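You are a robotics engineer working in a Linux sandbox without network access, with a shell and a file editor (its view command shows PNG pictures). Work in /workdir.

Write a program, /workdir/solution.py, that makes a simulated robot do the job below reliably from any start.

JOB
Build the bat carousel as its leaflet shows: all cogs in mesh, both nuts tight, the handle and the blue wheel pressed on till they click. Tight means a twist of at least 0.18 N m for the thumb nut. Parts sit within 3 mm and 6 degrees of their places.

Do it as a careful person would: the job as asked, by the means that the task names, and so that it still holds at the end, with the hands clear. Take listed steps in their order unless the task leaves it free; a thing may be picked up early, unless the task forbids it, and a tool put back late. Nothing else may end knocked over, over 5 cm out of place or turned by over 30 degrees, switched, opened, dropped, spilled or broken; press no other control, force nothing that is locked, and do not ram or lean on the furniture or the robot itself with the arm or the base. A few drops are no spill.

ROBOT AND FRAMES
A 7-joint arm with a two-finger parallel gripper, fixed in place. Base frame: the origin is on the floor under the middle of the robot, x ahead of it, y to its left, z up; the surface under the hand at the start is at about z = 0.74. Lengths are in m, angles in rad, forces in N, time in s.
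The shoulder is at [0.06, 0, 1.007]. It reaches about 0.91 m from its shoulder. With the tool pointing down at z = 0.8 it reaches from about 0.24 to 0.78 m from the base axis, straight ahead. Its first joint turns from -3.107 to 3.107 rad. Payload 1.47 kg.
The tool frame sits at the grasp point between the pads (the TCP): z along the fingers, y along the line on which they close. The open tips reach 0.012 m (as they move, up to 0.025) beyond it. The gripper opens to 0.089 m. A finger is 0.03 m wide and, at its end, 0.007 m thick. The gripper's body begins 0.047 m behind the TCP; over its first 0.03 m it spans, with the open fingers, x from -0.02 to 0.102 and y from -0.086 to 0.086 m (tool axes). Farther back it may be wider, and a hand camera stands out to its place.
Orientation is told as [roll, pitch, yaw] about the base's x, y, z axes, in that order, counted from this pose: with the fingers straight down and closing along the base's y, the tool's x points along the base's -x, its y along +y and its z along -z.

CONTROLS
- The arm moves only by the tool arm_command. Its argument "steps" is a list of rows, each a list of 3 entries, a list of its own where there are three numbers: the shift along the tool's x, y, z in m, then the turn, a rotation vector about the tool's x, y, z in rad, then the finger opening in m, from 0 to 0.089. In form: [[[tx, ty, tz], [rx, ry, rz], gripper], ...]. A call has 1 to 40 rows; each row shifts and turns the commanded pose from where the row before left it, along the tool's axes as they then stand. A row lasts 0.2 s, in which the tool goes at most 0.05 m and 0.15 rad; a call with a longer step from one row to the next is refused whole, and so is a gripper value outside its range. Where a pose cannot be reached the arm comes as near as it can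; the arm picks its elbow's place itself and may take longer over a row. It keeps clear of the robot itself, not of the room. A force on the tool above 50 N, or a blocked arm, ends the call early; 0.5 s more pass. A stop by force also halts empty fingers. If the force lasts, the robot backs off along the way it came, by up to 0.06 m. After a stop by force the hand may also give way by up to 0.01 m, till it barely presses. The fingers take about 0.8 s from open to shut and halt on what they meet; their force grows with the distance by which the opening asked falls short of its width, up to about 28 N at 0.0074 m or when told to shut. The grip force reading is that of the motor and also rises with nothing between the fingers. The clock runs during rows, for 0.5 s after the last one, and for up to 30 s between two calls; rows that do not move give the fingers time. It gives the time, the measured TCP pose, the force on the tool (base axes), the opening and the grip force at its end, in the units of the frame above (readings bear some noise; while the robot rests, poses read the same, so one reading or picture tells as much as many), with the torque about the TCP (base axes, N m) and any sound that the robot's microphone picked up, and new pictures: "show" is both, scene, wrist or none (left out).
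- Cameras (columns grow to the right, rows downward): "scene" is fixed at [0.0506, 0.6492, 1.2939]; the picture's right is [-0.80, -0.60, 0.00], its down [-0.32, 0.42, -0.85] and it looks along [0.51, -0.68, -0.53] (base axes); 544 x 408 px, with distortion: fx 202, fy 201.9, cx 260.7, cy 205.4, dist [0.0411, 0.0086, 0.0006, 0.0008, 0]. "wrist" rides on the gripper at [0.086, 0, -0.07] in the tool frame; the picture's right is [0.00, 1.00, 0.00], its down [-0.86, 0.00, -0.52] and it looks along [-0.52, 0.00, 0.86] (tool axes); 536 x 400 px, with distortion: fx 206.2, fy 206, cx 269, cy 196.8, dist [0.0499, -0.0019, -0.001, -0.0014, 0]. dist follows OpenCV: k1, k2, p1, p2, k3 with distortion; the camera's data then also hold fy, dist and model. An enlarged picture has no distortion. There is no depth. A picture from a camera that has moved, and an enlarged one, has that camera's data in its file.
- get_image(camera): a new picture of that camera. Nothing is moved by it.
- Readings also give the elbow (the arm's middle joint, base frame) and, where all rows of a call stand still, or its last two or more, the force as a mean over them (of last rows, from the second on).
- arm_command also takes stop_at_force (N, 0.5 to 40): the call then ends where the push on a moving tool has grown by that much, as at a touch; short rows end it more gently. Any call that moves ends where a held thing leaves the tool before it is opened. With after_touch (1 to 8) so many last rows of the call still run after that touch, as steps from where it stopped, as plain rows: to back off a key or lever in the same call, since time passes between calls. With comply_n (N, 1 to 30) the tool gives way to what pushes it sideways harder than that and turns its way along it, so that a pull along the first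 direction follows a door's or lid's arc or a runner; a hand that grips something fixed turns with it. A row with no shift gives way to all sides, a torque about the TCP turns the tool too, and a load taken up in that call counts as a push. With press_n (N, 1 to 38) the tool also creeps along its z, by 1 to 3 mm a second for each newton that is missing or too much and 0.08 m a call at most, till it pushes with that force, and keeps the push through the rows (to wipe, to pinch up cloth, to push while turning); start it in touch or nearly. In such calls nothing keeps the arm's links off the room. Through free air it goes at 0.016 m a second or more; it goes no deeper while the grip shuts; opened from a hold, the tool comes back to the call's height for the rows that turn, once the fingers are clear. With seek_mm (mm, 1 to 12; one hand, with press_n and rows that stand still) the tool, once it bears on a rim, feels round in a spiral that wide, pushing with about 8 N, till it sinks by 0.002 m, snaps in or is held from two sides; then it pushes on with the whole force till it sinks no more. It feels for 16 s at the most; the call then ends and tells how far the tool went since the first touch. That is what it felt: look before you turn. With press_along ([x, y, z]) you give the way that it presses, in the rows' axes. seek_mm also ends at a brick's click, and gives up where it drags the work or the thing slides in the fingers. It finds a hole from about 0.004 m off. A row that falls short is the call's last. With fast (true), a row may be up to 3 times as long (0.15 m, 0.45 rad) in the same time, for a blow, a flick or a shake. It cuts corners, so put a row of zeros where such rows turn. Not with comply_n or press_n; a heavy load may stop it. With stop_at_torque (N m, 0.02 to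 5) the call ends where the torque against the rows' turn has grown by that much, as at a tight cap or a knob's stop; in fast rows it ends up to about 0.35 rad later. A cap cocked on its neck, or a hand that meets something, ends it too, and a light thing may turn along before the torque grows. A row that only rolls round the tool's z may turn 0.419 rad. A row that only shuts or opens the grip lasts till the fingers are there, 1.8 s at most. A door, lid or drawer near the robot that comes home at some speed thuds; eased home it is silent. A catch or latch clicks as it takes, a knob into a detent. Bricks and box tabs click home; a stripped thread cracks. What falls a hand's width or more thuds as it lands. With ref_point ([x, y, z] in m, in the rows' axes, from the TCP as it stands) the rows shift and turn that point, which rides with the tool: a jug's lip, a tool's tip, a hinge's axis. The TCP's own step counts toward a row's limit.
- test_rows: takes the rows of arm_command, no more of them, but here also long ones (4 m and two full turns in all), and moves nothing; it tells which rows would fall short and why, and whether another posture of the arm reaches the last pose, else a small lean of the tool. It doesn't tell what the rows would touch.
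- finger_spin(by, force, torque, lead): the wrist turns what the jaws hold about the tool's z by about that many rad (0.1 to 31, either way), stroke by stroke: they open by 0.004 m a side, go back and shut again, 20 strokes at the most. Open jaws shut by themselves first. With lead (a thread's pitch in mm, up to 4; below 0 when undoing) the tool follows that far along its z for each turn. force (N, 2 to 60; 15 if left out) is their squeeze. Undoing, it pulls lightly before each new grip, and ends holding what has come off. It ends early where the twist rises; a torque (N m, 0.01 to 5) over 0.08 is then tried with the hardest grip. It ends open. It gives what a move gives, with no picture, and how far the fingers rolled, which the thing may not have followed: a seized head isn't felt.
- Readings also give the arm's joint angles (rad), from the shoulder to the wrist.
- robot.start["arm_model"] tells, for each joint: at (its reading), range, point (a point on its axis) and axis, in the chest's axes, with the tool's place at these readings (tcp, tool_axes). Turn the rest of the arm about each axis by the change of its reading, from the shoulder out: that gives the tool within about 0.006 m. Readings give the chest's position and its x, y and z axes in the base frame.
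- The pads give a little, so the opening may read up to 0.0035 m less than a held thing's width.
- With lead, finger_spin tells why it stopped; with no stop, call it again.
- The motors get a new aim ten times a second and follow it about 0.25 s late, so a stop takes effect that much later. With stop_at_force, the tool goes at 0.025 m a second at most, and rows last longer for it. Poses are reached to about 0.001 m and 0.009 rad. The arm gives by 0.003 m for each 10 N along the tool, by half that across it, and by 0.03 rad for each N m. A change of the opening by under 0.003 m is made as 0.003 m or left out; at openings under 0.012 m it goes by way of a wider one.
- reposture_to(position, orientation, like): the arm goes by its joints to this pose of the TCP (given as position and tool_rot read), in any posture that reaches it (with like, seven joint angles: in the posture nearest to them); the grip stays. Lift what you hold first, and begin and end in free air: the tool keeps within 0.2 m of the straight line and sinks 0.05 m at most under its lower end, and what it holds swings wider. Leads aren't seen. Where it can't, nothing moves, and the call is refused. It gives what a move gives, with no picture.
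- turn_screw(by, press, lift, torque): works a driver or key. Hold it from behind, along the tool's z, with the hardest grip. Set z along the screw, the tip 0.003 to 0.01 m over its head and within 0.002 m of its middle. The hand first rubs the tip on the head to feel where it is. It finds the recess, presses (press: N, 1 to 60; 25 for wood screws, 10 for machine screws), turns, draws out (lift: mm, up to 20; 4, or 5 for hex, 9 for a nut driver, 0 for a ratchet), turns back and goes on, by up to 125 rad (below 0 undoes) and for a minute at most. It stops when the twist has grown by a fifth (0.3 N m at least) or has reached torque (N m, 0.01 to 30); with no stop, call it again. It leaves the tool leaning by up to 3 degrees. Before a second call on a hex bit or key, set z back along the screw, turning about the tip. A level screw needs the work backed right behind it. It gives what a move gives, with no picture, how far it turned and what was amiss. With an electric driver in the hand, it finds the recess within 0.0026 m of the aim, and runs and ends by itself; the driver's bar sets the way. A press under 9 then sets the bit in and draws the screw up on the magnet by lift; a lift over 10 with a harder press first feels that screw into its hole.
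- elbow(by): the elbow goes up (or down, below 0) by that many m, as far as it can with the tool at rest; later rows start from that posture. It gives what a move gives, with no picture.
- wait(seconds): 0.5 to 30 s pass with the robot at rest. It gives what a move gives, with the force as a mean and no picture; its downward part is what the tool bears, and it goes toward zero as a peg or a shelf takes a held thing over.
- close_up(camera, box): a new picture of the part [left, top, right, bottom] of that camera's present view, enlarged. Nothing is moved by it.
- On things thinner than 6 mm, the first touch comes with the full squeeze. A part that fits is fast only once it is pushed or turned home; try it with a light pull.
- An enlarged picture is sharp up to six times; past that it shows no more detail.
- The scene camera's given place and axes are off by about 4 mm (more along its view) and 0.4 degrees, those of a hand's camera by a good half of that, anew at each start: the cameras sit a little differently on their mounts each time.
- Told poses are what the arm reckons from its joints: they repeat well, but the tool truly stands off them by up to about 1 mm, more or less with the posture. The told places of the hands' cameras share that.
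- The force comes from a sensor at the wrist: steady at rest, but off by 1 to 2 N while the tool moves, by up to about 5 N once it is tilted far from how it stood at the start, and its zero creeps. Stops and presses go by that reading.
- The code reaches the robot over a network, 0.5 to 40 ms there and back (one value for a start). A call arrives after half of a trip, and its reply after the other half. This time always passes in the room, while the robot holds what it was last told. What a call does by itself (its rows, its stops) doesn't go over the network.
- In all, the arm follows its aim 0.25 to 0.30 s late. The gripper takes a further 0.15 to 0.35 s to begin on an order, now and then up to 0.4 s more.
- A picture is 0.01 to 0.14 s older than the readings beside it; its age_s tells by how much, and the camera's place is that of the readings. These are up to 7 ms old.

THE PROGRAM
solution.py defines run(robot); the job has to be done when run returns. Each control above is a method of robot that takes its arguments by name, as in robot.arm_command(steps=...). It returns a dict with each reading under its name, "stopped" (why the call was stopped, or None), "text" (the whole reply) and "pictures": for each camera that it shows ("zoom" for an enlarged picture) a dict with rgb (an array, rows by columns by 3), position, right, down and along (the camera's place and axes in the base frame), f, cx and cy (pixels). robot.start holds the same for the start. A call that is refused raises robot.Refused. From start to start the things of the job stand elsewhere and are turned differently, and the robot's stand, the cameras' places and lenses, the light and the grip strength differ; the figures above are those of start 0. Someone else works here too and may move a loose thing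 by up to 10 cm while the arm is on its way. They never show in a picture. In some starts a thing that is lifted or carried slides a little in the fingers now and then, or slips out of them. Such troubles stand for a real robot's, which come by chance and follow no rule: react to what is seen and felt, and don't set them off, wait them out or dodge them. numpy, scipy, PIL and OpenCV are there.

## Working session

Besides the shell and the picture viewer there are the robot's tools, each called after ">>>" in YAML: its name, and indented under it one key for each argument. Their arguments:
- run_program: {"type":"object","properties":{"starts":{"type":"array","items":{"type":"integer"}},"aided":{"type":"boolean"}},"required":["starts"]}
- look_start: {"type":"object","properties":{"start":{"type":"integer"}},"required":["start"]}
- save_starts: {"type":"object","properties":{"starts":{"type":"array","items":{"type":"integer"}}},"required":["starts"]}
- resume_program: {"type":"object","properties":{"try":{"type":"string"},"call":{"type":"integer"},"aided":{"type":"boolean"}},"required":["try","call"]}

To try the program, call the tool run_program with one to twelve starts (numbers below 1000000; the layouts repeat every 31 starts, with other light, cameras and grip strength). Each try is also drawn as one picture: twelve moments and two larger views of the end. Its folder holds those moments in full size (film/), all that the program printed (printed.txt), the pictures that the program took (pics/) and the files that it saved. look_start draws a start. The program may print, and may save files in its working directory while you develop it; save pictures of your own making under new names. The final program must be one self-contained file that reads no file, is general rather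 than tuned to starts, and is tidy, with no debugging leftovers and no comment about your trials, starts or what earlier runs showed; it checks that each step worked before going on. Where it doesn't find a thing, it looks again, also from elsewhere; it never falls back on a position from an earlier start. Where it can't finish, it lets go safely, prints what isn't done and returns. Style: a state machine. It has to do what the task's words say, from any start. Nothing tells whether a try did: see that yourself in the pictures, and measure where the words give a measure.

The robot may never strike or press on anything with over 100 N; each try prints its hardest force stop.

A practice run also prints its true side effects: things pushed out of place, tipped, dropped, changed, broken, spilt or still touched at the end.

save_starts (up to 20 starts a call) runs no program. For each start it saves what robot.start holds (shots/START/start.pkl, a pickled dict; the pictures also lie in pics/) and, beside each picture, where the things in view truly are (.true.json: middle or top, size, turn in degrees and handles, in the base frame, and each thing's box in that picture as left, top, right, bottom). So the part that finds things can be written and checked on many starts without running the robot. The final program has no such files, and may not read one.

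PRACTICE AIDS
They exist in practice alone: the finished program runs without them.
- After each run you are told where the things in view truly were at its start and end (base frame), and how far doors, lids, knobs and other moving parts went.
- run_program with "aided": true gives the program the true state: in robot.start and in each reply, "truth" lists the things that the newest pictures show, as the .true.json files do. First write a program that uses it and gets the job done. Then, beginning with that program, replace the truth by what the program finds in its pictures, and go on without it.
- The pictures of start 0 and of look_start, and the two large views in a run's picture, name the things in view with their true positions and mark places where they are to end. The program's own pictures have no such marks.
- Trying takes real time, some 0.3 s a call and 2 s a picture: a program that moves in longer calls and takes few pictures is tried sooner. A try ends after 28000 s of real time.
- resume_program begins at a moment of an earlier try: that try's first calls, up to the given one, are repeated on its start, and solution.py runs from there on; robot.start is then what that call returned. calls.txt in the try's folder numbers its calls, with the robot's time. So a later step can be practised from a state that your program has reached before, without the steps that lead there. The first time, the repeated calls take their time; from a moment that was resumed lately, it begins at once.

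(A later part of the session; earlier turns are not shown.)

```bash
cd /workdir && cat build.sh && wc -l src/*.py && cat src/10_geom.py src/15_models.py
```

```text
#!/bin/bash
# build.sh [extra.py ...]      dev build;   RES=runs/X/state_N.pkl build.sh   resume build;   build.sh final
cd /workdir
if [ "$1" = final ]; then cat src/*.py > solution.py; else
cat src/*.py dev_log.py dev_run.py "$@" > solution.py
[ -n "$RES" ] && python3 -c "
import pickle,base64,re
d=pickle.load(open('$RES','rb')); d['n']=int(re.search(r'state_(\d+)','$RES').group(1)); print('RESUME =',repr(base64.b64encode(pickle.dumps(d)).decode()))" >> solution.py
fi
python3 -c "import solution" && wc -l solution.py
   188 src/10_geom.py
   123 src/15_models.py
   172 src/20_arm.py
   121 src/25_world.py
   214 src/30_vision.py
   225 src/35_plan.py
   206 src/40_eye.py
   189 src/50_scout.py
   112 src/60_seats.py
   469 src/70_job.py
  2019 total
import collections
import dataclasses
import enum
import functools
import itertools
import math

import cv2
import numpy as np
from scipy.spatial import ConvexHull, cKDTree
from scipy.spatial.transform import Rotation

MM = 0.001
DEG = math.pi / 180
X, Y, Z = np.eye(3)
DOWN = np.diag([-1.0, 1.0, -1.0])       # the tool's axes at roll = pitch = yaw = 0


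# ---------------------------------------------------------------- geometry

def unit(v):
    return v / (np.linalg.norm(v, axis=-1, keepdims=True) + 1e-15)


def turn(vector):
    """Rotation matrix of a rotation vector."""
    return Rotation.from_rotvec(vector).as_matrix()


def turn_of(matrix):
    return Rotation.from_matrix(matrix).as_rotvec()


def angle(a, b):
    return math.acos(np.clip(unit(a) @ unit(b), -1, 1))


def swing(a, b):
    """The shortest rotation that takes direction a to direction b."""
    axis = np.cross(a, b)
    if np.linalg.norm(axis) < 1e-9:
        axis = np.cross(a, X if abs(a[0]) < 0.9 else Y)
    return turn(unit(axis) * angle(a, b))


def wrap(value, period=2 * math.pi):
    return (value + period / 2) % period - period / 2


class Pose:
    """A frame: its origin p and its axes, the columns of R."""

    def __init__(self, p=(0, 0, 0), R=np.eye(3)):
        self.p, self.R = np.array(p, float), np.array(R, float)

    def __call__(self, points):
        return np.asarray(points) @ self.R.T + self.p

    def __matmul__(self, other):
        return Pose(self(other.p), self.R @ other.R)

    def inverse(self):
        return Pose(-self.p @ self.R, self.R.T)

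    def local(self, points):
        return (np.asarray(points) - self.p) @ self.R

    def shifted(self, by):
        return Pose(self.p + by, self.R)

    def spun(self, by):
        """The same frame, turned about its own z."""
        return Pose(self.p, self.R @ turn(Z * by))

    @property
    def axis(self):
        return self.R[:, 2]

    @property
    def tilt(self):
        return angle(self.axis, Z)

    @property
    def heading(self):
        R = swing(self.axis, Z) @ self.R
        return math.atan2(R[1, 0], R[0, 0])


def turned(a, b):
    """The angle between the axes of two poses."""
    return np.linalg.norm(turn_of(a.R.T @ b.R))


def blend(a, b, share):
    return Pose(a.p + share * (b.p - a.p), a.R @ turn(share * turn_of(a.R.T @ b.R)))


def lathe(profile, sides=32, at=(0, 0, 0), phase=0.0):
    """A solid from (radius, height) pairs that run out along the foot, up, and in along the top."""
    a = phase + np.arange(sides) * 2 * math.pi / sides
    return np.array([np.c_[r * np.cos(a), r * np.sin(a), np.full(sides, z)] for r, z in profile]) + at


def rod(r, z0, z1, **shape):
    return lathe([(0, z0), (r, z0), (r, z1), (0, z1)], **shape)


def tube(bore, r, z0, z1, **shape):
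    return lathe([(bore, z0), (r, z0), (r, z1), (bore, z1)], **shape)


def prism(outline, z0, z1, hub=None):
    """A solid from a counter-clockwise outline, all of which is in sight of hub."""
    outline = np.array(outline, float)
    core = np.broadcast_to(outline.mean(0) if hub is None else hub, outline.shape)
    rings = ((core, z0), (outline, z0), (outline, z1), (core, z1))
    return np.array([np.c_[ring, np.full(len(ring), z)] for ring, z in rings])


def block(x0, x1, y0, y1, z0, z1):
    return prism([(x0, y0), (x1, y0), (x1, y1), (x0, y1)], z0, z1)


class Mesh:
    """Solids (given in mm) as faces that hide things and as points on the edges that a camera may see."""

    def __init__(self, solids, spacing=1.0):
        quads, ends, faces, inner, count = [], [], [], [], 0
        for solid in solids:
            a = solid * MM
            b = np.roll(a, -1, 1)
            quads.append(np.stack([a, b, np.roll(b, -1, 0), np.roll(a, -1, 0)], 2).reshape(-1, 4, 3))
            core = np.linalg.norm(np.cross(a, b).sum(1), axis=1) < 1e-9
            inner.append(np.repeat(core & np.roll(core, -1), a.shape[1]))
            index = count + np.arange(a.shape[0] * a.shape[1]).reshape(a.shape[:2])
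            count += index.size
            for other, way in ((b, 0), (np.roll(a, -1, 0), 1)):
                ends.append(np.stack([a, other], 2).reshape(-1, 2, 3))
                faces.append(np.stack([index, np.roll(index, 1, way)], 2).reshape(-1, 2))
        self.quads, ends, faces = np.concatenate(quads), np.concatenate(ends), np.concatenate(faces)
        across = np.cross(self.quads[:, 2] - self.quads[:, 0], self.quads[:, 3] - self.quads[:, 1])
        self.areas = np.linalg.norm(across, axis=1) / 2 * ~np.concatenate(inner)
        self.normals = unit(across) * (self.areas > 1e-12)[:, None]
        self.offsets = np.sum(self.normals * self.quads[:, 0], 1)
        length = np.linalg.norm(ends[:, 1] - ends[:, 0], axis=1)
        bend = np.sum(self.normals[faces[:, 0]] * self.normals[faces[:, 1]], 1)
        real = (length > 0.2 * MM) & (bend < 0.9999) & (self.areas[faces].min(1) > 1e-12)
        pieces = np.where(real, np.maximum(1, np.round(length / (spacing * MM))), 0).astype(int)
        edge = np.repeat(np.arange(len(ends)), pieces)
        along = (np.arange(len(edge)) - (np.cumsum(pieces) - pieces)[edge] + 0.5) / pieces[edge]
        self.points = ends[edge, 0] + along[:, None] * (ends[edge, 1] - ends[edge, 0])
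        self.tangents = unit(ends[edge, 1] - ends[edge, 0])
        self.lengths = length[edge] / pieces[edge]
        self.faces = faces[edge]
        self.crease = bend[edge] < math.cos(33 * DEG)
        self.corners = np.unique(self.quads.reshape(-1, 3).round(5), axis=0)
        self.middle = (self.corners.min(0) + self.corners.max(0)) / 2
        self.radius = np.linalg.norm(self.corners - self.middle, axis=1).max()

    def surface(self, spacing):
        """Points spread over all faces, about spacing apart."""
        points = []
        for a, b, c, d in self.quads[self.areas > 1e-12]:
            u = np.linspace(0, 1, 2 + int(max(math.dist(a, b), math.dist(d, c)) / spacing))[:, None, None]
            v = np.linspace(0, 1, 2 + int(max(math.dist(a, d), math.dist(b, c)) / spacing))[None, :, None]
            points.append(((a + u * (b - a)) * (1 - v) + (d + u * (c - d)) * v).reshape(-1, 3))
        points = np.concatenate(points)
        return points[np.unique(np.round(points / (0.7 * spacing)), axis=0, return_index=True)[1]]

    def hides(self, points, eye):
        """Which points lie behind this mesh, seen from eye (all in the mesh's frame)."""
        front = self.normals @ eye - self.offsets > 1e-9
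        corners = (self.quads[front] - eye).astype(np.float32)
        rays = (points - eye).astype(np.float32)
        hit = points @ self.normals[front].T - self.offsets[front] < -0.1 * MM
        for k in range(4):
            hit &= rays @ np.cross(corners[:, k], corners[:, (k + 1) % 4]).T <= 0
        return hit.any(1)

    def edges(self, eye, most=None):
        """Indices of the edge points that can be seen from eye, and which of them are outline."""
        front = (self.normals @ eye - self.offsets > 0)[self.faces]
        outline = front[:, 0] != front[:, 1]
        index = np.flatnonzero(outline | (self.crease & front[:, 0]))
        if most and len(index) > most:
            index = index[(np.arange(most) * len(index) / most).astype(int)]
        index = index[~self.hides(self.points[index], eye)]
        return index, outline[index]


# ---------------------------------------------------------------- the kit (sizes in mm)
# The site frame lies in the middle of the plinth's top: x runs along the pins, from the orange
# cog's to the purple cog's, and y runs away from the robot. A part's frame lies in its foot.

PINS = {"orange cog": -57.6, "white cog": -18.2, "green cog": 18.2, "purple cog": 57.6}
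TEETH = {"orange cog": 16, "white cog": 10, "green cog": 14, "purple cog": 12}
STUDS = (-105.0, 105.0)
WASHER, PIN_TOP, STUD_TOP = 1.2, 19.2, 45.0
BOARD_TOP, TABLE_TOP = -21.8, -30.8
BAT_HOLDERS = ((160, 150), (226, 150), (292, 150))
WHEEL_HOLES = [90 * DEG, 210 * DEG, 330 * DEG]
WHEEL_HOLE_RADIUS = 21.5
LEAFLET_LEAN = 61.5 * DEG


def mark(r, z, x=0.0, y=0.0, **shape):
    """A hole's rim or a painted disc on a face."""
    return rod(r, z - 0.03, z + 0.03, at=(x, y, 0), **shape)


def plinth_solids():
    solids = [block(-124.2, 124.2, -49.5, 49.5, -15, 0)]
    for x in PINS.values():
        solids.append(rod(6, 0, WASHER, at=(x, 0, 0)))
        solids.append(lathe([(0, 0), (3, 0), (3, 18), (1.8, PIN_TOP), (0, PIN_TOP)], at=(x, 0, 0)))
    for x in STUDS:
        solids.append(lathe([(0, 0), (4, 0), (4, 43.7), (3, STUD_TOP), (0, STUD_TOP)], at=(x, 0, 0)))
    return solids


def fixture_solids():
    """What is fixed to the board: bat holders, the wheel's holder, the bridge's rests, the plinth's guides."""
    def stand(x, y, half_x, half_y, height):
        return block(x - half_x, x + half_x, y - half_y, y + half_y, BOARD_TOP, BOARD_TOP + height)
    solids = [stand(x, y, 8.5, 8.5, 12) for x, y in BAT_HOLDERS]
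    solids += [stand(280 + x, 55 + y, 14.6 - abs(x), 14.6 - abs(y), 12)
               for x, y in ((12.1, 0), (-12.1, 0), (0, 12.1), (0, -12.1))]
    solids += [stand(x, 125, 3, 23, 10) for x in (-70, 70)]
    return solids + [stand(x, y, 15, 15, 9) for x in (-116, 116) for y in (-41, 41)]


def leaflet_solids():
    return [block(-212, 212, 0, 303, -3, 0), block(-204, 204, 8, 270, -0.03, 0.03)]


def square_solid():
    return lathe([(0, 50), (4.97, 50), (4.97, 58.75), (3.25, 60), (0, 60)], 4, phase=45 * DEG)


def cog_solids(teeth, shaft):
    pitch = 1.5 * teeth
    flank = [(pitch - 3.75, 1.65), (pitch, 1.9), (pitch + 2.6, 0.75)]
    tooth = np.array([(r, -w, 0) for r, w in flank] + [(r, w, 0) for r, w in flank[::-1]])
    outline = np.concatenate([tooth @ turn(Z * k * 2 * math.pi / teeth).T for k in range(teeth)])[:, :2]
    solids = [prism(outline, 0.15, 7.8), mark(3.4, 0.15)]
    if not shaft:
        return solids + [tube(3.4, 7.95, 7.8, 21.85)]
    return solids + [rod(7.95, 7.8, 21.85), rod(4.95, 21.85, 50), square_solid()]


def bat_solids():
    half = [(4.05, 31.6), (7.35, 29.8), (10.1, 34.3), (14.2, 32.15), (16.7, 37.6), (13.55, 43.95), (8.2, 45.45),
            (4.05, 39.55), (2.3, 39.9), (2, 44.7), (0.8, 42)]
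    outline = np.array(half + [(-x, z) for x, z in half[::-1]])
    core = np.c_[np.clip(outline[:, 0], -13, 13), np.full(len(outline), 37.3)]
    rings = ((core, 2.35), (outline, 2.35), (outline, -2.35), (core, -2.35))
    wings = np.array([np.c_[ring[:, 0], np.full(len(ring), y), ring[:, 1]] for ring, y in rings])
    return [wings, rod(2.85, 0.1, 31.6)]


def handle_solids():
    knob = lathe([(0, 5.85), (6.5, 5.85), (6.5, 27.9), (4.4, 29.85), (0, 29.85)], at=(22.9, 0, 0))
    return [rod(8.9, 0, 13.9), block(7.5, 27.5, -5.5, 5.5, 0, 5.85), knob, mark(5.6, 0, sides=4, phase=45 * DEG)]


def wheel_solids():
    holes = [mark(3.5, 37.85, WHEEL_HOLE_RADIUS * math.cos(a), WHEEL_HOLE_RADIUS * math.sin(a)) for a in WHEEL_HOLES]
    return [rod(29, 23.2, 37.85, sides=24), rod(8, 0, 23.2), mark(11, 37.85)] + holes


def bridge_solids():
    holes = [(6, PINS["orange cog"]), (6, PINS["purple cog"])] + [(4.8, x) for x in STUDS]
    return [block(-120, 120, -10.95, 10.95, 0.1, 7.85)] + [mark(r, z, x) for r, x in holes for z in (0.1, 7.85)]


SOLIDS = {
    "orange cog": cog_solids(16, True), "white cog": cog_solids(10, False),
    "green cog": cog_solids(14, False), "purple cog": cog_solids(12, True),
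    "spacer": [tube(4.5, 8.95, 0.1, 24.85)], "bridge": bridge_solids(),
    "nut": [tube(4.5, 13.9, 4.8, 13.8, sides=12), tube(4, 8, 0, 4.8)],
    "handle": handle_solids(), "wheel": wheel_solids(), "bat": bat_solids(),
}
MESHES = {kind: Mesh(solids) for kind, solids in SOLIDS.items()}
SKETCHES = {kind: Mesh(solids, 2.0) for kind, solids in SOLIDS.items()}
CLOUDS = {kind: mesh.surface(3 * MM) for kind, mesh in MESHES.items()}
PLINTH, FIXTURES, LEAFLET = Mesh(plinth_solids()), Mesh(fixture_solids()), Mesh(leaflet_solids(), 3.0)
SQUARE = Mesh([square_solid()], 0.5)
SHAFTS = {"handle": "orange cog", "wheel": "purple cog"}

# The parts in the order of the leaflet's steps.
KIT = ["orange cog", "white cog", "green cog", "purple cog", "spacer", "spacer", "bridge", "nut", "nut",
       "handle", "wheel", "bat", "bat", "bat"]

# The turn about its axis after which a part looks the same.
PERIODS = {**{kind: 360 / teeth for kind, teeth in TEETH.items()},
           "spacer": 15, "bridge": 180, "nut": 30, "handle": 360, "wheel": 120, "bat": 180}


class Thing:
    """A part of the kit and where it was last seen."""

    def __init__(self, kind, pose):
        self.kind, self.pose, self.mesh = kind, pose, MESHES[kind]

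    @property
    def middle(self):
        return self.pose(self.mesh.middle)

    @property
    def cloud(self):
        return self.pose(CLOUDS[self.kind])
```

```bash
cd /workdir && cat src/20_arm.py src/25_world.py
```

```text
# ---------------------------------------------------------------- the arm

CAMERA_MOUNT = Pose((0.0857, 0.0, -0.0703), turn(Y * -31.2 * DEG) @ turn(Z * 90 * DEG))
WIDE_OPEN = 0.089


def tip_reach(opening):
    """How far the finger tips stand beyond the TCP; they swing on links 55 mm long."""
    return math.sqrt(0.055 ** 2 - ((opening - 0.0179) / 2) ** 2) - 0.030


def tool_axes(heading, lean=(0, 0, 0)):
    """The tool turned about the vertical, then leaned by a rotation vector."""
    return turn(lean) @ turn(Z * heading) @ DOWN


class Kinematics:
    """The arm's joints, to tell which poses it reaches with its elbow up."""

    def __init__(self, start):
        model = start["arm_model"]
        chest = Pose(start["chest position"], np.array(start["chest axes"]).T)
        self.at = np.array(model["at"])
        self.low, self.high = np.array(model["range"]).T + [[0.12], [-0.12]]
        self.low[3] = 0.6               # short of the stretched elbow
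        self.points = chest(model["point"])
        self.axes = unit(np.array(model["axis"]) @ chest.R.T)
        self.tool = Pose(chest(model["tcp"]), turn(turn_of(chest.R @ np.array(model["tool_axes"]).T)))
        self.shoulder = self.points[0]

    def bearing(self, point):
        return math.atan2(point[1] - self.shoulder[1], point[0] - self.shoulder[0])

    def forward(self, joints):
        """The tool's pose, and each joint's point and axis."""
        R, t, points, axes = np.eye(3), np.zeros(3), [], []
        for step, point, axis in zip(turn(self.axes * (joints - self.at)[:, None]), self.points, self.axes):
            points.append(R @ point + t)
            axes.append(R @ axis)
            R, t = R @ step, t + R @ (point - step @ point)
        return Pose(t, R) @ self.tool, np.array(points), np.array(axes)

    def solve(self, goal, joints=None):
        """Joint angles for a tool pose, or None."""
        if joints is None:
            joints = np.array([self.bearing(goal.p), 0.2, 0, 1.8, 0, 1.2, 0])
            left = self.forward(joints)[0].R.T @ goal.R
            joints[6] = math.atan2(left[1, 0] - left[0, 1], left[0, 0] + left[1, 1])
        ease = np.array([1, 1, 0.2, 1, 1, 1, 1])
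        for _ in range(25):
            joints = np.clip(joints, self.low, self.high)
            pose, points, axes = self.forward(joints)
            error = np.r_[goal.p - pose.p, 0.3 * turn_of(goal.R @ pose.R.T)]
            if np.linalg.norm(error) < 0.3 * MM:
                return joints
            jacobian = np.r_[np.cross(axes, pose.p - points).T, 0.3 * axes.T] * ease
            step = ease * (jacobian.T @ np.linalg.solve(jacobian @ jacobian.T + 1e-4 * np.eye(6), error))
            joints = joints + step * min(1, 0.5 / np.abs(step).max())
        return None


class Arm:
    """Moves the tool through poses given in the base frame."""

    def __init__(self, robot):
        self.robot = robot
        self.kinematics = Kinematics(robot.start)
        self.reply = robot.start
        self.error = Pose()             # from the tool's pose as read to its pose as the camera has it
        self.aim = self.pose
        self.opening = min(self.gap, WIDE_OPEN)
        self.has_clicked = False        # set when a catch is heard to take

    @property
    def reading(self):
        return Pose(self.reply["position"], Rotation.from_euler("xyz", self.reply["tool_rot"]).as_matrix() @ DOWN)

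    @property
    def pose(self):
        return self.reading @ self.error

    @property
    def gap(self):
        return self.reply["finger_gap"]

    @property
    def force(self):
        return np.array(self.reply["force"])

    @property
    def joints(self):
        return np.array(self.reply["joint angles"])

    def stands_at(self, pose):
        """Correct the readings by the tool's pose in a picture."""
        self.aim = self.aim @ self.pose.inverse() @ pose
        self.error = self.reading.inverse() @ pose

    def call(self, control, **arguments):
        """Any control that moves; afterwards the arm aims at where it stands."""
        self.reply = getattr(self.robot, control)(**arguments)
        self.aim = self.pose
        self.has_clicked |= any(sound in str(self.reply.get("heard")) for sound in ("snap", "click"))
        return self.reply

    def between(self, start, goal, step=0.04):
        """Poses from start to goal, round the base; the tool turns the way that the last joint allows."""
        def polar(pose):
            bearing = self.kinematics.bearing(pose.p)
            axes = turn(-Z * bearing) @ pose.R
            lean = swing(-Z, axes[:, 2])
            flat = lean.T @ axes @ DOWN
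            reach = math.dist(pose.p[:2], self.kinematics.shoulder[:2])
            return np.r_[bearing, reach, pose.p[2], turn_of(lean), math.atan2(-flat[1, 0], -flat[0, 0])]

        def cartesian(v):
            about = turn(Z * v[0])
            place = self.kinematics.shoulder * [1, 1, 0] + about @ [v[1], 0, v[2]]
            return Pose(place, about @ tool_axes(v[6] + math.pi, v[3:6]))

        a, b = polar(start), polar(goal)
        way = math.hypot((b[0] - a[0]) * max(a[1], b[1]), *(b - a)[1:3])
        turning = abs(b[6] - a[6] + b[0] - a[0]) + math.dist(a[3:6], b[3:6]) + abs(b[0] - a[0])
        count = max(1, math.ceil(way / step), math.ceil(turning / 0.14))
        return [cartesian(v) for v in np.linspace(a, b, count + 1)[1:]]

    def follow(self, poses, opening=None, **options):
        """Go through the poses, a row each. Tells whether the arm got to the end without a stop."""
        if opening is not None:
            self.opening = float(np.clip(opening, 0, WIDE_OPEN))
        for first in range(0, len(poses), 40):
            rows, last = [], self.aim
            for pose in poses[first:first + 40]:
                step = last.inverse() @ pose
                rows.append([step.p.tolist(), turn_of(step.R).tolist(), self.opening])
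                last = pose
            self.call("arm_command", steps=rows, **options)
            if self.reply["stopped"] or "out of reach" in self.reply["text"]:
                return False
            if "press_n" not in options:
                self.aim = last
        return True

    def glide(self, poses, opening=None):
        """Go through the poses in free air, come to rest, and learn how far the arm stands off its aim."""
        first, before, last = self.aim, ([self.aim] + poses)[-2], poses[-1]
        ease = [blend(before, last, share) for share in (0.6, 0.9)] if math.dist(before.p, last.p) > 5 * MM else []
        if not self.follow(poses[:-1] + ease + [last] * 3, opening):
            return False
        self.aim = blend(last, self.pose, 1.0 if math.dist(first.p, last.p) > 0.07 else 0.5)
        return True

    def line(self, goal, step):
        """Poses on the straight way to a goal nearby."""
        count = math.ceil(max(math.dist(self.aim.p, goal.p) / step, turned(self.aim, goal) / 0.1, 1))
        return [blend(self.aim, goal, (k + 1) / count) for k in range(count)]

    def press(self, force, poses=None, **options):
        """Push down with a force, standing still or going through the poses."""
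        self.follow(poses or [self.aim] * 2, press_n=force, press_along=(-Z @ self.aim.R).tolist(), **options)

    def set_opening(self, opening):
        self.follow([self.aim] * 2, opening)

    def reposture(self, goal):
        """Go to a pose by the joints, into the elbow-up posture."""
        joints = self.kinematics.solve(goal)
        like = {} if joints is None else {"like": joints.tolist()}
        orientation = Rotation.from_matrix(goal.R @ DOWN).as_euler("xyz")
        self.call("reposture_to", position=goal.p.tolist(), orientation=orientation.tolist(), **like)


# ---------------------------------------------------------------- keeping clear of things

FLOOR_MARGIN = 0.4 * MM                 # of fingers that are let down gently


def boxes(rows):
    """Low and high corners, in m, of boxes given as (x0, x1, y0, y1, z0, z1) in mm."""
    return np.array(rows, float).reshape(-1, 3, 2).transpose(0, 2, 1) * MM


def clearance(points, corners):
    """The least distance from the points to the boxes."""
    if len(points) == 0:
        return 1.0
    outside = np.maximum(np.maximum(corners[:, :1] - points, points - corners[:, 1:]), 0)
    return math.sqrt(np.einsum("ijk,ijk->ij", outside, outside).min())


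class Hand:
    """The fingers, the gripper, its camera and the wrist as boxes in the tool frame."""

    def __init__(self, opening):
        g, t = opening / 2 / MM, tip_reach(opening) / MM
        finger = [(-15.2, 15.2, g, g + 6.5, t - 38, t), (-8, 8, g + 3, g + 13.5, t - 45, t - 8),
                  (-14, 14, g + 2, g + 17, t - 60, t - 39), (-8, 8, g + 2, g + 30, t - 70, t - 48),
                  (-8, 8, g + 2, g + 48, t - 85, t - 55)]
        fingers = finger + [(x0, x1, -y1, -y0, z0, z1) for x0, x1, y0, y1, z0, z1 in finger]
        body = [(-22, 32, -52, 52, -130, -44), (-62, -22, -18, 18, -130, -78), (32, 74, -20, 20, -115, -80),
                (72, 110, -22, 22, -105, -60), (-50, 50, -50, 50, -300, -100)]
        self.boxes = boxes(fingers + body)
        self.corners = np.concatenate([list(itertools.product(*box.T)) for box in self.boxes])
        self.hull = self.corners[ConvexHull(self.corners).vertices]
        self.screen = Mesh([block(*box) for box in fingers + body[:1]], 50.0)
        self.points = np.concatenate([Mesh([block(*box) for box in group], spacing).points
                                      for group, spacing in ((fingers, 12.0), (body, 40.0))] + [self.corners])

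    @staticmethod
    @functools.cache
    def of_size(millimetres):
        return Hand(millimetres * MM)

    @staticmethod
    def at(opening):
        return Hand.of_size(round(min(opening, WIDE_OPEN) / MM))


class World:
    """The board, what stands on it and round it."""

    SLABS = boxes([(-2000, 2000, -2000, 2000, -200, TABLE_TOP), (-330, 330, -75, 225, -200, BOARD_TOP),
                   (-124.2, 124.2, -49.5, 49.5, -200, 0)])
    SHEET = boxes([(-214, 214, -2, 305, -150, 2)])
    POSTS = np.concatenate([PLINTH.surface(3 * MM), FIXTURES.surface(3 * MM)])
    POSTS = POSTS[np.abs(POSTS[:, 2]) > 0.5 * MM]

    def __init__(self, site):
        self.site = site
        self.leaflet = site @ Pose((0, 0.245, TABLE_TOP * MM), turn(X * LEAFLET_LEAN))
        self.clutter = np.zeros((0, 3))
        self.things = []

    def level(self, height):
        return self.site.p[2] + height * MM

    def floor(self, points):
        """The height of the table, the board or the plinth at points."""
        p = self.site.local(points)[..., None, :2]
        under = np.all((p > self.SLABS[:, 0, :2]) & (p < self.SLABS[:, 1, :2]), -1)
        return self.site.p[2] + np.where(under, self.SLABS[:, 1, 2], TABLE_TOP * MM).max(-1)

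    def cloud(self, without=None):
        """Points on all that stands in the way."""
        clouds = [thing.cloud for thing in self.things if thing is not without]
        return np.concatenate(clouds + [self.site(self.POSTS), self.clutter])

    def screens(self, without=None):
        """What may hide a thing from the camera."""
        return [(thing.mesh, thing.pose) for thing in self.things if thing is not without] \
            + [(PLINTH, self.site), (FIXTURES, self.site)]

    def is_scenery(self, eye, point):
        """Whether what is seen at a point is the leaflet or clutter, or lies off the table's working area."""
        x, y, _ = self.site.local(point)
        behind = self.leaflet.local([point + unit(point - eye) * 0.03])
        return (abs(x) > 0.6 or not -0.33 < y < 0.42 or LEAFLET.hides(behind, self.leaflet.local(eye))[0]
                or np.linalg.norm(self.clutter - point, axis=1).min(initial=1) < 0.014)

    def is_taken(self, point):
        """Whether a point lies on a known thing or a post."""
        clouds = [thing.cloud for thing in self.things] + [self.site(self.POSTS[self.POSTS[:, 2] > 0])]
        return np.linalg.norm((np.concatenate(clouds) - point)[:, :2], axis=1).min() < 5 * MM

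    def can_rest(self, thing):
        """Whether a thing could lie like that: borne by something, and not sunk into it."""
        height = self.heights(thing)
        borne = height.min() < 3 * MM or cKDTree(self.cloud()).query(thing.cloud)[0].min() < 3 * MM
        apart = all(math.dist(thing.middle, other.middle) > 8 * MM for other in self.things)
        return borne and apart and np.mean(height < -3 * MM) < 0.06

    def heights(self, thing):
        """How high a thing's points lie above the floor."""
        cloud = thing.cloud
        return cloud[:, 2] - self.floor(cloud)

    def is_free(self, tool, hand, cloud, margin, load=None):
        """Whether the hand, and a box of load in it, keep the margin to everything."""
        corners, points = hand.boxes, hand.points
        if load is not None:
            corners = np.concatenate([corners, load[None]])
            points = np.concatenate([points, list(itertools.product(*load.T))])
        points = tool(points)
        low = points[points[:, 2] < self.site.p[2] + margin]
        if clearance(self.site.local(low), self.SLABS) < (FLOOR_MARGIN if margin < 10 * MM else margin):
            return False
        if clearance(self.leaflet.local(points), self.SHEET) < margin + 3 * MM:
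            return False
        near = tool.local(cloud[cloud[:, 2] > points[:, 2].min() - margin])
        near = near[np.all((near > corners[:, 0].min(0) - margin) & (near < corners[:, 1].max(0) + margin), 1)]
        return clearance(near, corners) >= margin
```

```bash
cd /workdir && cat src/35_plan.py
```

```text
# ---------------------------------------------------------------- planning grips and ways

class Trouble(Exception):
    """Something didn't go as planned."""


# Where the pads may close on a part: the width there and the ends of the line that they touch, in mm;
# the direction of closing; the turns about the part's axis that are as good, in degrees; and a price.
ROUND = np.arange(0, 360, 15)
HUB = (15.9, (0, 0, 8), (0, 0, 22), Y, ROUND)
SHAFT = (9.9, (0, 0, 22), (0, 0, 50), Y, ROUND)
GRIPS = {
    **{kind: [(*SHAFT, 0)] * (kind in SHAFTS.values()) + [(*HUB, 0.3 * (kind in SHAFTS.values()))]
       + [(3 * teeth + 5.2, (0, 0, 0), (0, 0, 8), Y, np.arange(teeth) * 360 / teeth - 90, 2.5)]
       for kind, teeth in TEETH.items()},
    "spacer": [(17.9, (0, 0, 0), (0, 0, 25), Y, ROUND, 0), (24.8, (-9, 0, 12.5), (9, 0, 12.5), Z, [0], 1)],
    "bridge": [(21.9, (x, 0, 0), (x, 0, 8), Y, [0], abs(x) / 15) for x in (0, -35, 35, -80, 80)]
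    + [(7.8, (0, -11, 4), (0, 11, 4), Z, [0], 1)],
    "nut": [(26.9, (0, 0, 4.8), (0, 0, 13.8), Y, ROUND[1::2], 0), (13.8, (-8, 0, 7), (8, 0, 7), Z, [0], 1)],
    "handle": [(17.8, (0, 0, 0), (0, 0, 14), Y, [0], 0), (38.3, (10.25, 0, 6), (10.25, 0, 14), X, [-7, 0, 7], 1),
               (13.9, (-8, 0, 7), (8, 0, 7), Z, [0], 1), (29.8, (18.5, 0, 15), (27.5, 0, 15), Z, [0], 1.5)],
    "wheel": [(57.5, (0, 0, 23.2), (0, 0, 37.8), Y, ROUND + 7.5, 0), (16, (0, 0, 0), (0, 0, 23), Y, ROUND, 1)],
    "bat": [(6, (0, 0, 19.5), (0, 0, 31.5), Y, [0], 0), (33.6, (0, -2.4, 37.6), (0, 2.4, 37.6), X, [0, 180], 2),
            (5.7, (0, 0, 0), (0, 0, 26), X, [0], 1)],
}
PITCHES = np.r_[np.arange(-60, 61, 7.5), np.arange(75, 181, 15), np.arange(-165, -60, 15)]
DEPTHS, SIDES = np.r_[np.arange(-4, 14, 1.2), np.arange(14, 30, 2)], (-10, -5, 0, 5, 10)
HOVER = 45 * MM


@dataclasses.dataclass
class Plan:
    """How a part is to be taken, and where it goes."""
    hold: Pose                          # the tool in the part's frame
    width: float
    opening: float
    place: Pose
    cost: float


def placings(length, pitch):
    """Where the middle of a touching line may lie on the pad, as depth and side in mm, and the length touched.

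    Round parts would be wedged under the pad's very edge; a thin ridge is just taken with its end or corner.
    """
    cos, sin = math.cos(pitch * DEG), math.sin(pitch * DEG)
    if length < 6:
        return [(up * cos, np.sign(sin) * (up * abs(sin) - 15), up + 2) for up in (1.5, 2.1) if cos > 0]
    line, found = np.linspace(-length / 2, length / 2, 40), []
    for depth, side in itertools.product(DEPTHS, SIDES):
        deep, across = depth - line * cos, side - line * sin
        found.append((depth, side, length * np.mean((np.abs(across) < 13.5) & (deep > 1) & (deep < 33))))
    return [placing for placing in found if placing[2] > 3]


@functools.cache
def holds(kind):
    """Every way of holding a part: the tool's places and axes in its frame, the widths and the prices."""
    places, axes, widths, costs = [], [], [], []
    for width, start, end, closing, ways, price in GRIPS[kind]:
        hand, tip = Hand.at((width + 4) * MM), tip_reach(width * MM)
        middle, down = np.add(start, end) / 2 * MM, unit(np.subtract(start, end))
        spins = turn(Z * np.array(ways)[:, None] * DEG)
        for across, pitch in itertools.product([closing] if len(ways) > 3 else [closing, -closing], PITCHES):
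            R = np.c_[np.cross(across, down), across, down] @ turn(Y * pitch * DEG)
            for depth, side, touch in placings(math.dist(start, end), pitch):
                hold = Pose(middle - R @ (side * MM, 0, tip - depth * MM), R)
                if clearance(hold.local(CLOUDS[kind]), hand.boxes) > 1.4 * MM:
                    cost = price + 0.3 * max(0, 9 - touch) + 0.04 * max(0, 24 - touch) + 0.03 * abs(side)
                    places.append(middle + spins @ (hold.p - middle))
                    axes.append(spins @ R)
                    widths += [width * MM] * len(ways)
                    costs += [cost + 0.01 * abs(depth - 10)] * len(ways)
    return np.concatenate(places), np.concatenate(axes), np.array(widths), np.array(costs)


class Planner:
    def __init__(self, arm, world):
        self.arm, self.world, self.kinematics = arm, world, arm.kinematics
        self.barred = []                # tool poses at which taking a part has failed

    def awkwardness(self, places, axes):
        """A price for each of many tool poses; infinite for those that are plainly out of reach."""
        out = unit((places - self.kinematics.shoulder) * [1, 1, 0])
        lean = np.arccos(np.clip(-axes[:, 2, 2], -1, 1)) / DEG
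        outward = np.sum(axes[:, :, 2] * out, 1)
        flat = axes[:, :2, 0] + axes[:, 1::-1, 1] * [-1, 1]
        twist = np.arccos(np.clip(np.sum(unit(flat) * out[:, :2], 1), -1, 1))
        wrist = np.linalg.norm(places - 0.247 * axes[:, :, 2] - self.kinematics.shoulder, axis=1)
        cost = 0.015 * lean + 0.0004 * lean ** 2 + 0.1 * twist + 0.5 * np.maximum(0, -outward)
        return np.where((lean < 68) & (twist < 2.8) & (wrist < 0.725), cost, np.inf)

    def reaches(self, poses):
        """Whether the arm gets through the poses, clear of its limits, its own body and a straight wrist."""
        joints = None
        for pose in poses:
            joints = self.kinematics.solve(pose, joints)
            if joints is None or abs(joints[6]) > 2.75 or joints[5] < 0.3:
                return False
            hand = pose(Hand.at(WIDE_OPEN).points) - self.kinematics.shoulder
            if np.linalg.norm(hand[:, :2], axis=1).min() < 0.16:
                return False
        return True

    def suits(self, tool, openings, cloud, margin, rise):
        """Whether the hand can work at a pose with these openings, and rise or draw back from there."""
        return (all(self.world.is_free(tool, Hand.at(opening), cloud, margin) for opening in openings)
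                and self.reaches([tool, tool.shifted(-tool.axis * (HOVER + 5 * MM)), tool.shifted(Z * rise)]))

    def stances(self, kind, poses):
        """The hand's lean in each hold, infinite where it meets the floor: a table, and its row for each pose."""
        offsets, axes, widths, _ = holds(kind)
        around = np.array([(x, y, 0) for x in (-20, 20) for y in (-20, 20)]) * MM
        grounds = [np.r_[pose.R[2], pose.p[2] - self.world.floor(pose.p + around).min()] for pose in poses]
        grounds, rows = np.unique(np.round(grounds, 4), axis=0, return_inverse=True)
        table = []
        for *up, height in grounds:
            ups, lowest = up @ axes, offsets @ up + height
            for width in np.unique(widths):
                lowest[widths == width] += (ups[widths == width] @ Hand.at(width).hull.T).min(1)
            table.append(np.where(lowest > FLOOR_MARGIN, np.arccos(np.clip(-ups[:, 2], -1, 1)) / DEG, np.inf))
        return np.array(table), rows.ravel()

    def transfer(self, thing, places, margin, most_lean, rise):
        """The best plan that takes a thing to one of the places, given with their prices, or None."""
        offsets, axes, widths, costs = holds(thing.kind)
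        cloud = self.world.cloud(without=thing)
        places_p = np.array([place.p for place, _ in places])
        places_R = np.array([place.R for place, _ in places])
        prices = np.array([price for _, price in places])
        leans, rows = self.stances(thing.kind, [place for place, _ in places])
        leaning = np.where(leans > most_lean, np.inf, 0.02 * leans + 0.0004 * leans ** 2)
        tools_p, tools_R = thing.pose(offsets), thing.pose.R @ axes
        costs = costs + self.awkwardness(tools_p, tools_R)
        costs[np.isinf(self.stances(thing.kind, [thing.pose])[0][0])] = np.inf
        for tool in self.barred:
            is_near = np.linalg.norm(tools_p - tool.p, axis=1) < 0.02
            costs += 2.0 * (is_near & (np.sum(tools_R * tool.R, (1, 2)) > 2.8))
        hopes = costs + np.min([row + prices[rows == k].min() for k, row in enumerate(leaning)], 0)
        verdicts = {}

        def suits(tool, *openings, margin, rise):
            key = (*np.round(tool.p / MM), *np.round(tool.R.ravel() * 8), *openings)
            if key not in verdicts:
                verdicts[key] = self.suits(tool, openings, cloud, margin, rise)
            return verdicts[key]

        for index in np.argsort(hopes):
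            if hopes[index] == np.inf or len(verdicts) > 2500:
                break
            hold, width = Pose(offsets[index], axes[index]), widths[index]
            opening = width + 2 * margin + 4 * MM
            if not suits(thing.pose @ hold, width, opening, margin=margin, rise=HOVER + 10 * MM):
                continue
            extra = prices + leaning[rows, index] + self.awkwardness(places_p + places_R @ hold.p, places_R @ hold.R)
            for k in np.argsort(extra)[:np.isfinite(extra).sum()]:
                if suits(places[k][0] @ hold, width, width + 6 * MM, margin=1.5 * MM, rise=rise):
                    return Plan(hold, width, opening, places[k][0], costs[index] + extra[k])
        return None

    def best_transfer(self, thing, places, most_lean, rise):
        """Weigh plans with more room round the fingers against plainer ones with less."""
        best = None
        for margin, price in ((5 * MM, 0), (2.5 * MM, 0.5), (1.2 * MM, 1.5)):
            plan = places and self.transfer(thing, places, margin, most_lean, rise)
            if plan and (best is None or plan.cost + price < best.cost):
                best = dataclasses.replace(plan, cost=plan.cost + price)
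            if best and best.cost < 1.5 + price:
                break
        return best

    def drag(self, thing):
        """A pose with the shut finger tips on top of a part, and a shift that takes it away from other things."""
        points, cloud, hand = thing.cloud, self.world.cloud(without=thing), Hand.at(0)
        tree = cKDTree(cloud)
        shifts = turn(Z * ROUND[:, None] * DEG) @ X * 0.035
        room = [sum(np.log(tree.query(points + shift * share)[0].clip(MM, 0.03)).mean() for share in (0.2, 0.5, 1))
                for shift in shifts]
        spots = sorted(points[::5, :2], key=lambda spot: math.dist(spot, thing.middle[:2]))[:40]
        for k, spot, heading in itertools.product(np.argsort(room)[:-9:-1], spots, ROUND[::2]):
            R = tool_axes(heading * DEG)
            under = np.all(np.abs((points[:, :2] - spot) @ R[:2, :2]) < [15 * MM, 6.5 * MM], 1)
            tool = Pose(np.r_[spot, points[under, 2].max() + tip_reach(0)], R)
            if (all(self.world.is_free(tool.shifted(shifts[k] * share), hand, cloud, MM) for share in (0, 0.5, 1))
                    and self.suits(tool, [], cloud, MM, HOVER)):
                return tool, shifts[k]
        raise Trouble(f"the {thing.kind} can't be reached")

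    def free_spots(self, thing):
        """Level spots with room for the hand, where a part can be set down to be taken anew; the best first."""
        tree = cKDTree(np.concatenate([self.world.cloud(without=thing), self.world.site(PLINTH.points)])[:, :2])
        spots = []
        for x, y in itertools.product(range(-280, 281, 20), (-165, -145, -125, -30, -10, 10, 30, 50, 70)):
            point = self.world.site(np.array([x, y, 0]) * MM)
            point[2] = self.world.floor(point)
            room = tree.query(point[:2])[0] - thing.mesh.radius
            reach = math.dist(point[:2], self.kinematics.shoulder[:2])
            if room > 25 * MM and point[2] < self.world.level(-1):
                cost = 30 * max(0, 0.075 - room) + 5 * abs(reach - 0.52) + math.dist(point, thing.middle)
                spots.append((cost, point))
        chosen = []
        for _, point in sorted(spots, key=lambda spot: spot[0]):
            if all(math.dist(point, other) > 0.08 for other in chosen):
                chosen.append(point)
        return chosen[:3]

    def way(self, goal, opening, held=None, load=None):
        """Poses that lead to a goal: up, across above everything, and down."""
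        def raised(pose, level):
            out = (pose.p - self.kinematics.shoulder) * [1, 1, 0]
            rise = max(0, level - pose.p[2])
            return pose.shifted(Z * rise - unit(out) * (0.35 * rise if np.linalg.norm(out) > 0.64 else 0))

        start, hand, cloud = self.arm.aim, Hand.at(opening), self.world.cloud(without=held)
        for level in np.arange(min(start.p[2], goal.p[2]), 1.1, 0.015):
            up, over = raised(start, level), raised(goal, level)
            across = self.arm.between(up, over)
            ends = [self.arm.between(a, b, 0.03) if math.dist(a.p, b.p) > MM else []
                    for a, b in ((start, up), (over, goal))]
            if (all(self.world.is_free(pose, hand, cloud, 18 * MM, load) for pose in [up] + across)
                    and self.reaches((ends[0] + across + ends[1])[1:])):
                return ends[0] + across + ends[1]
        raise Trouble("no free way for the arm")
```

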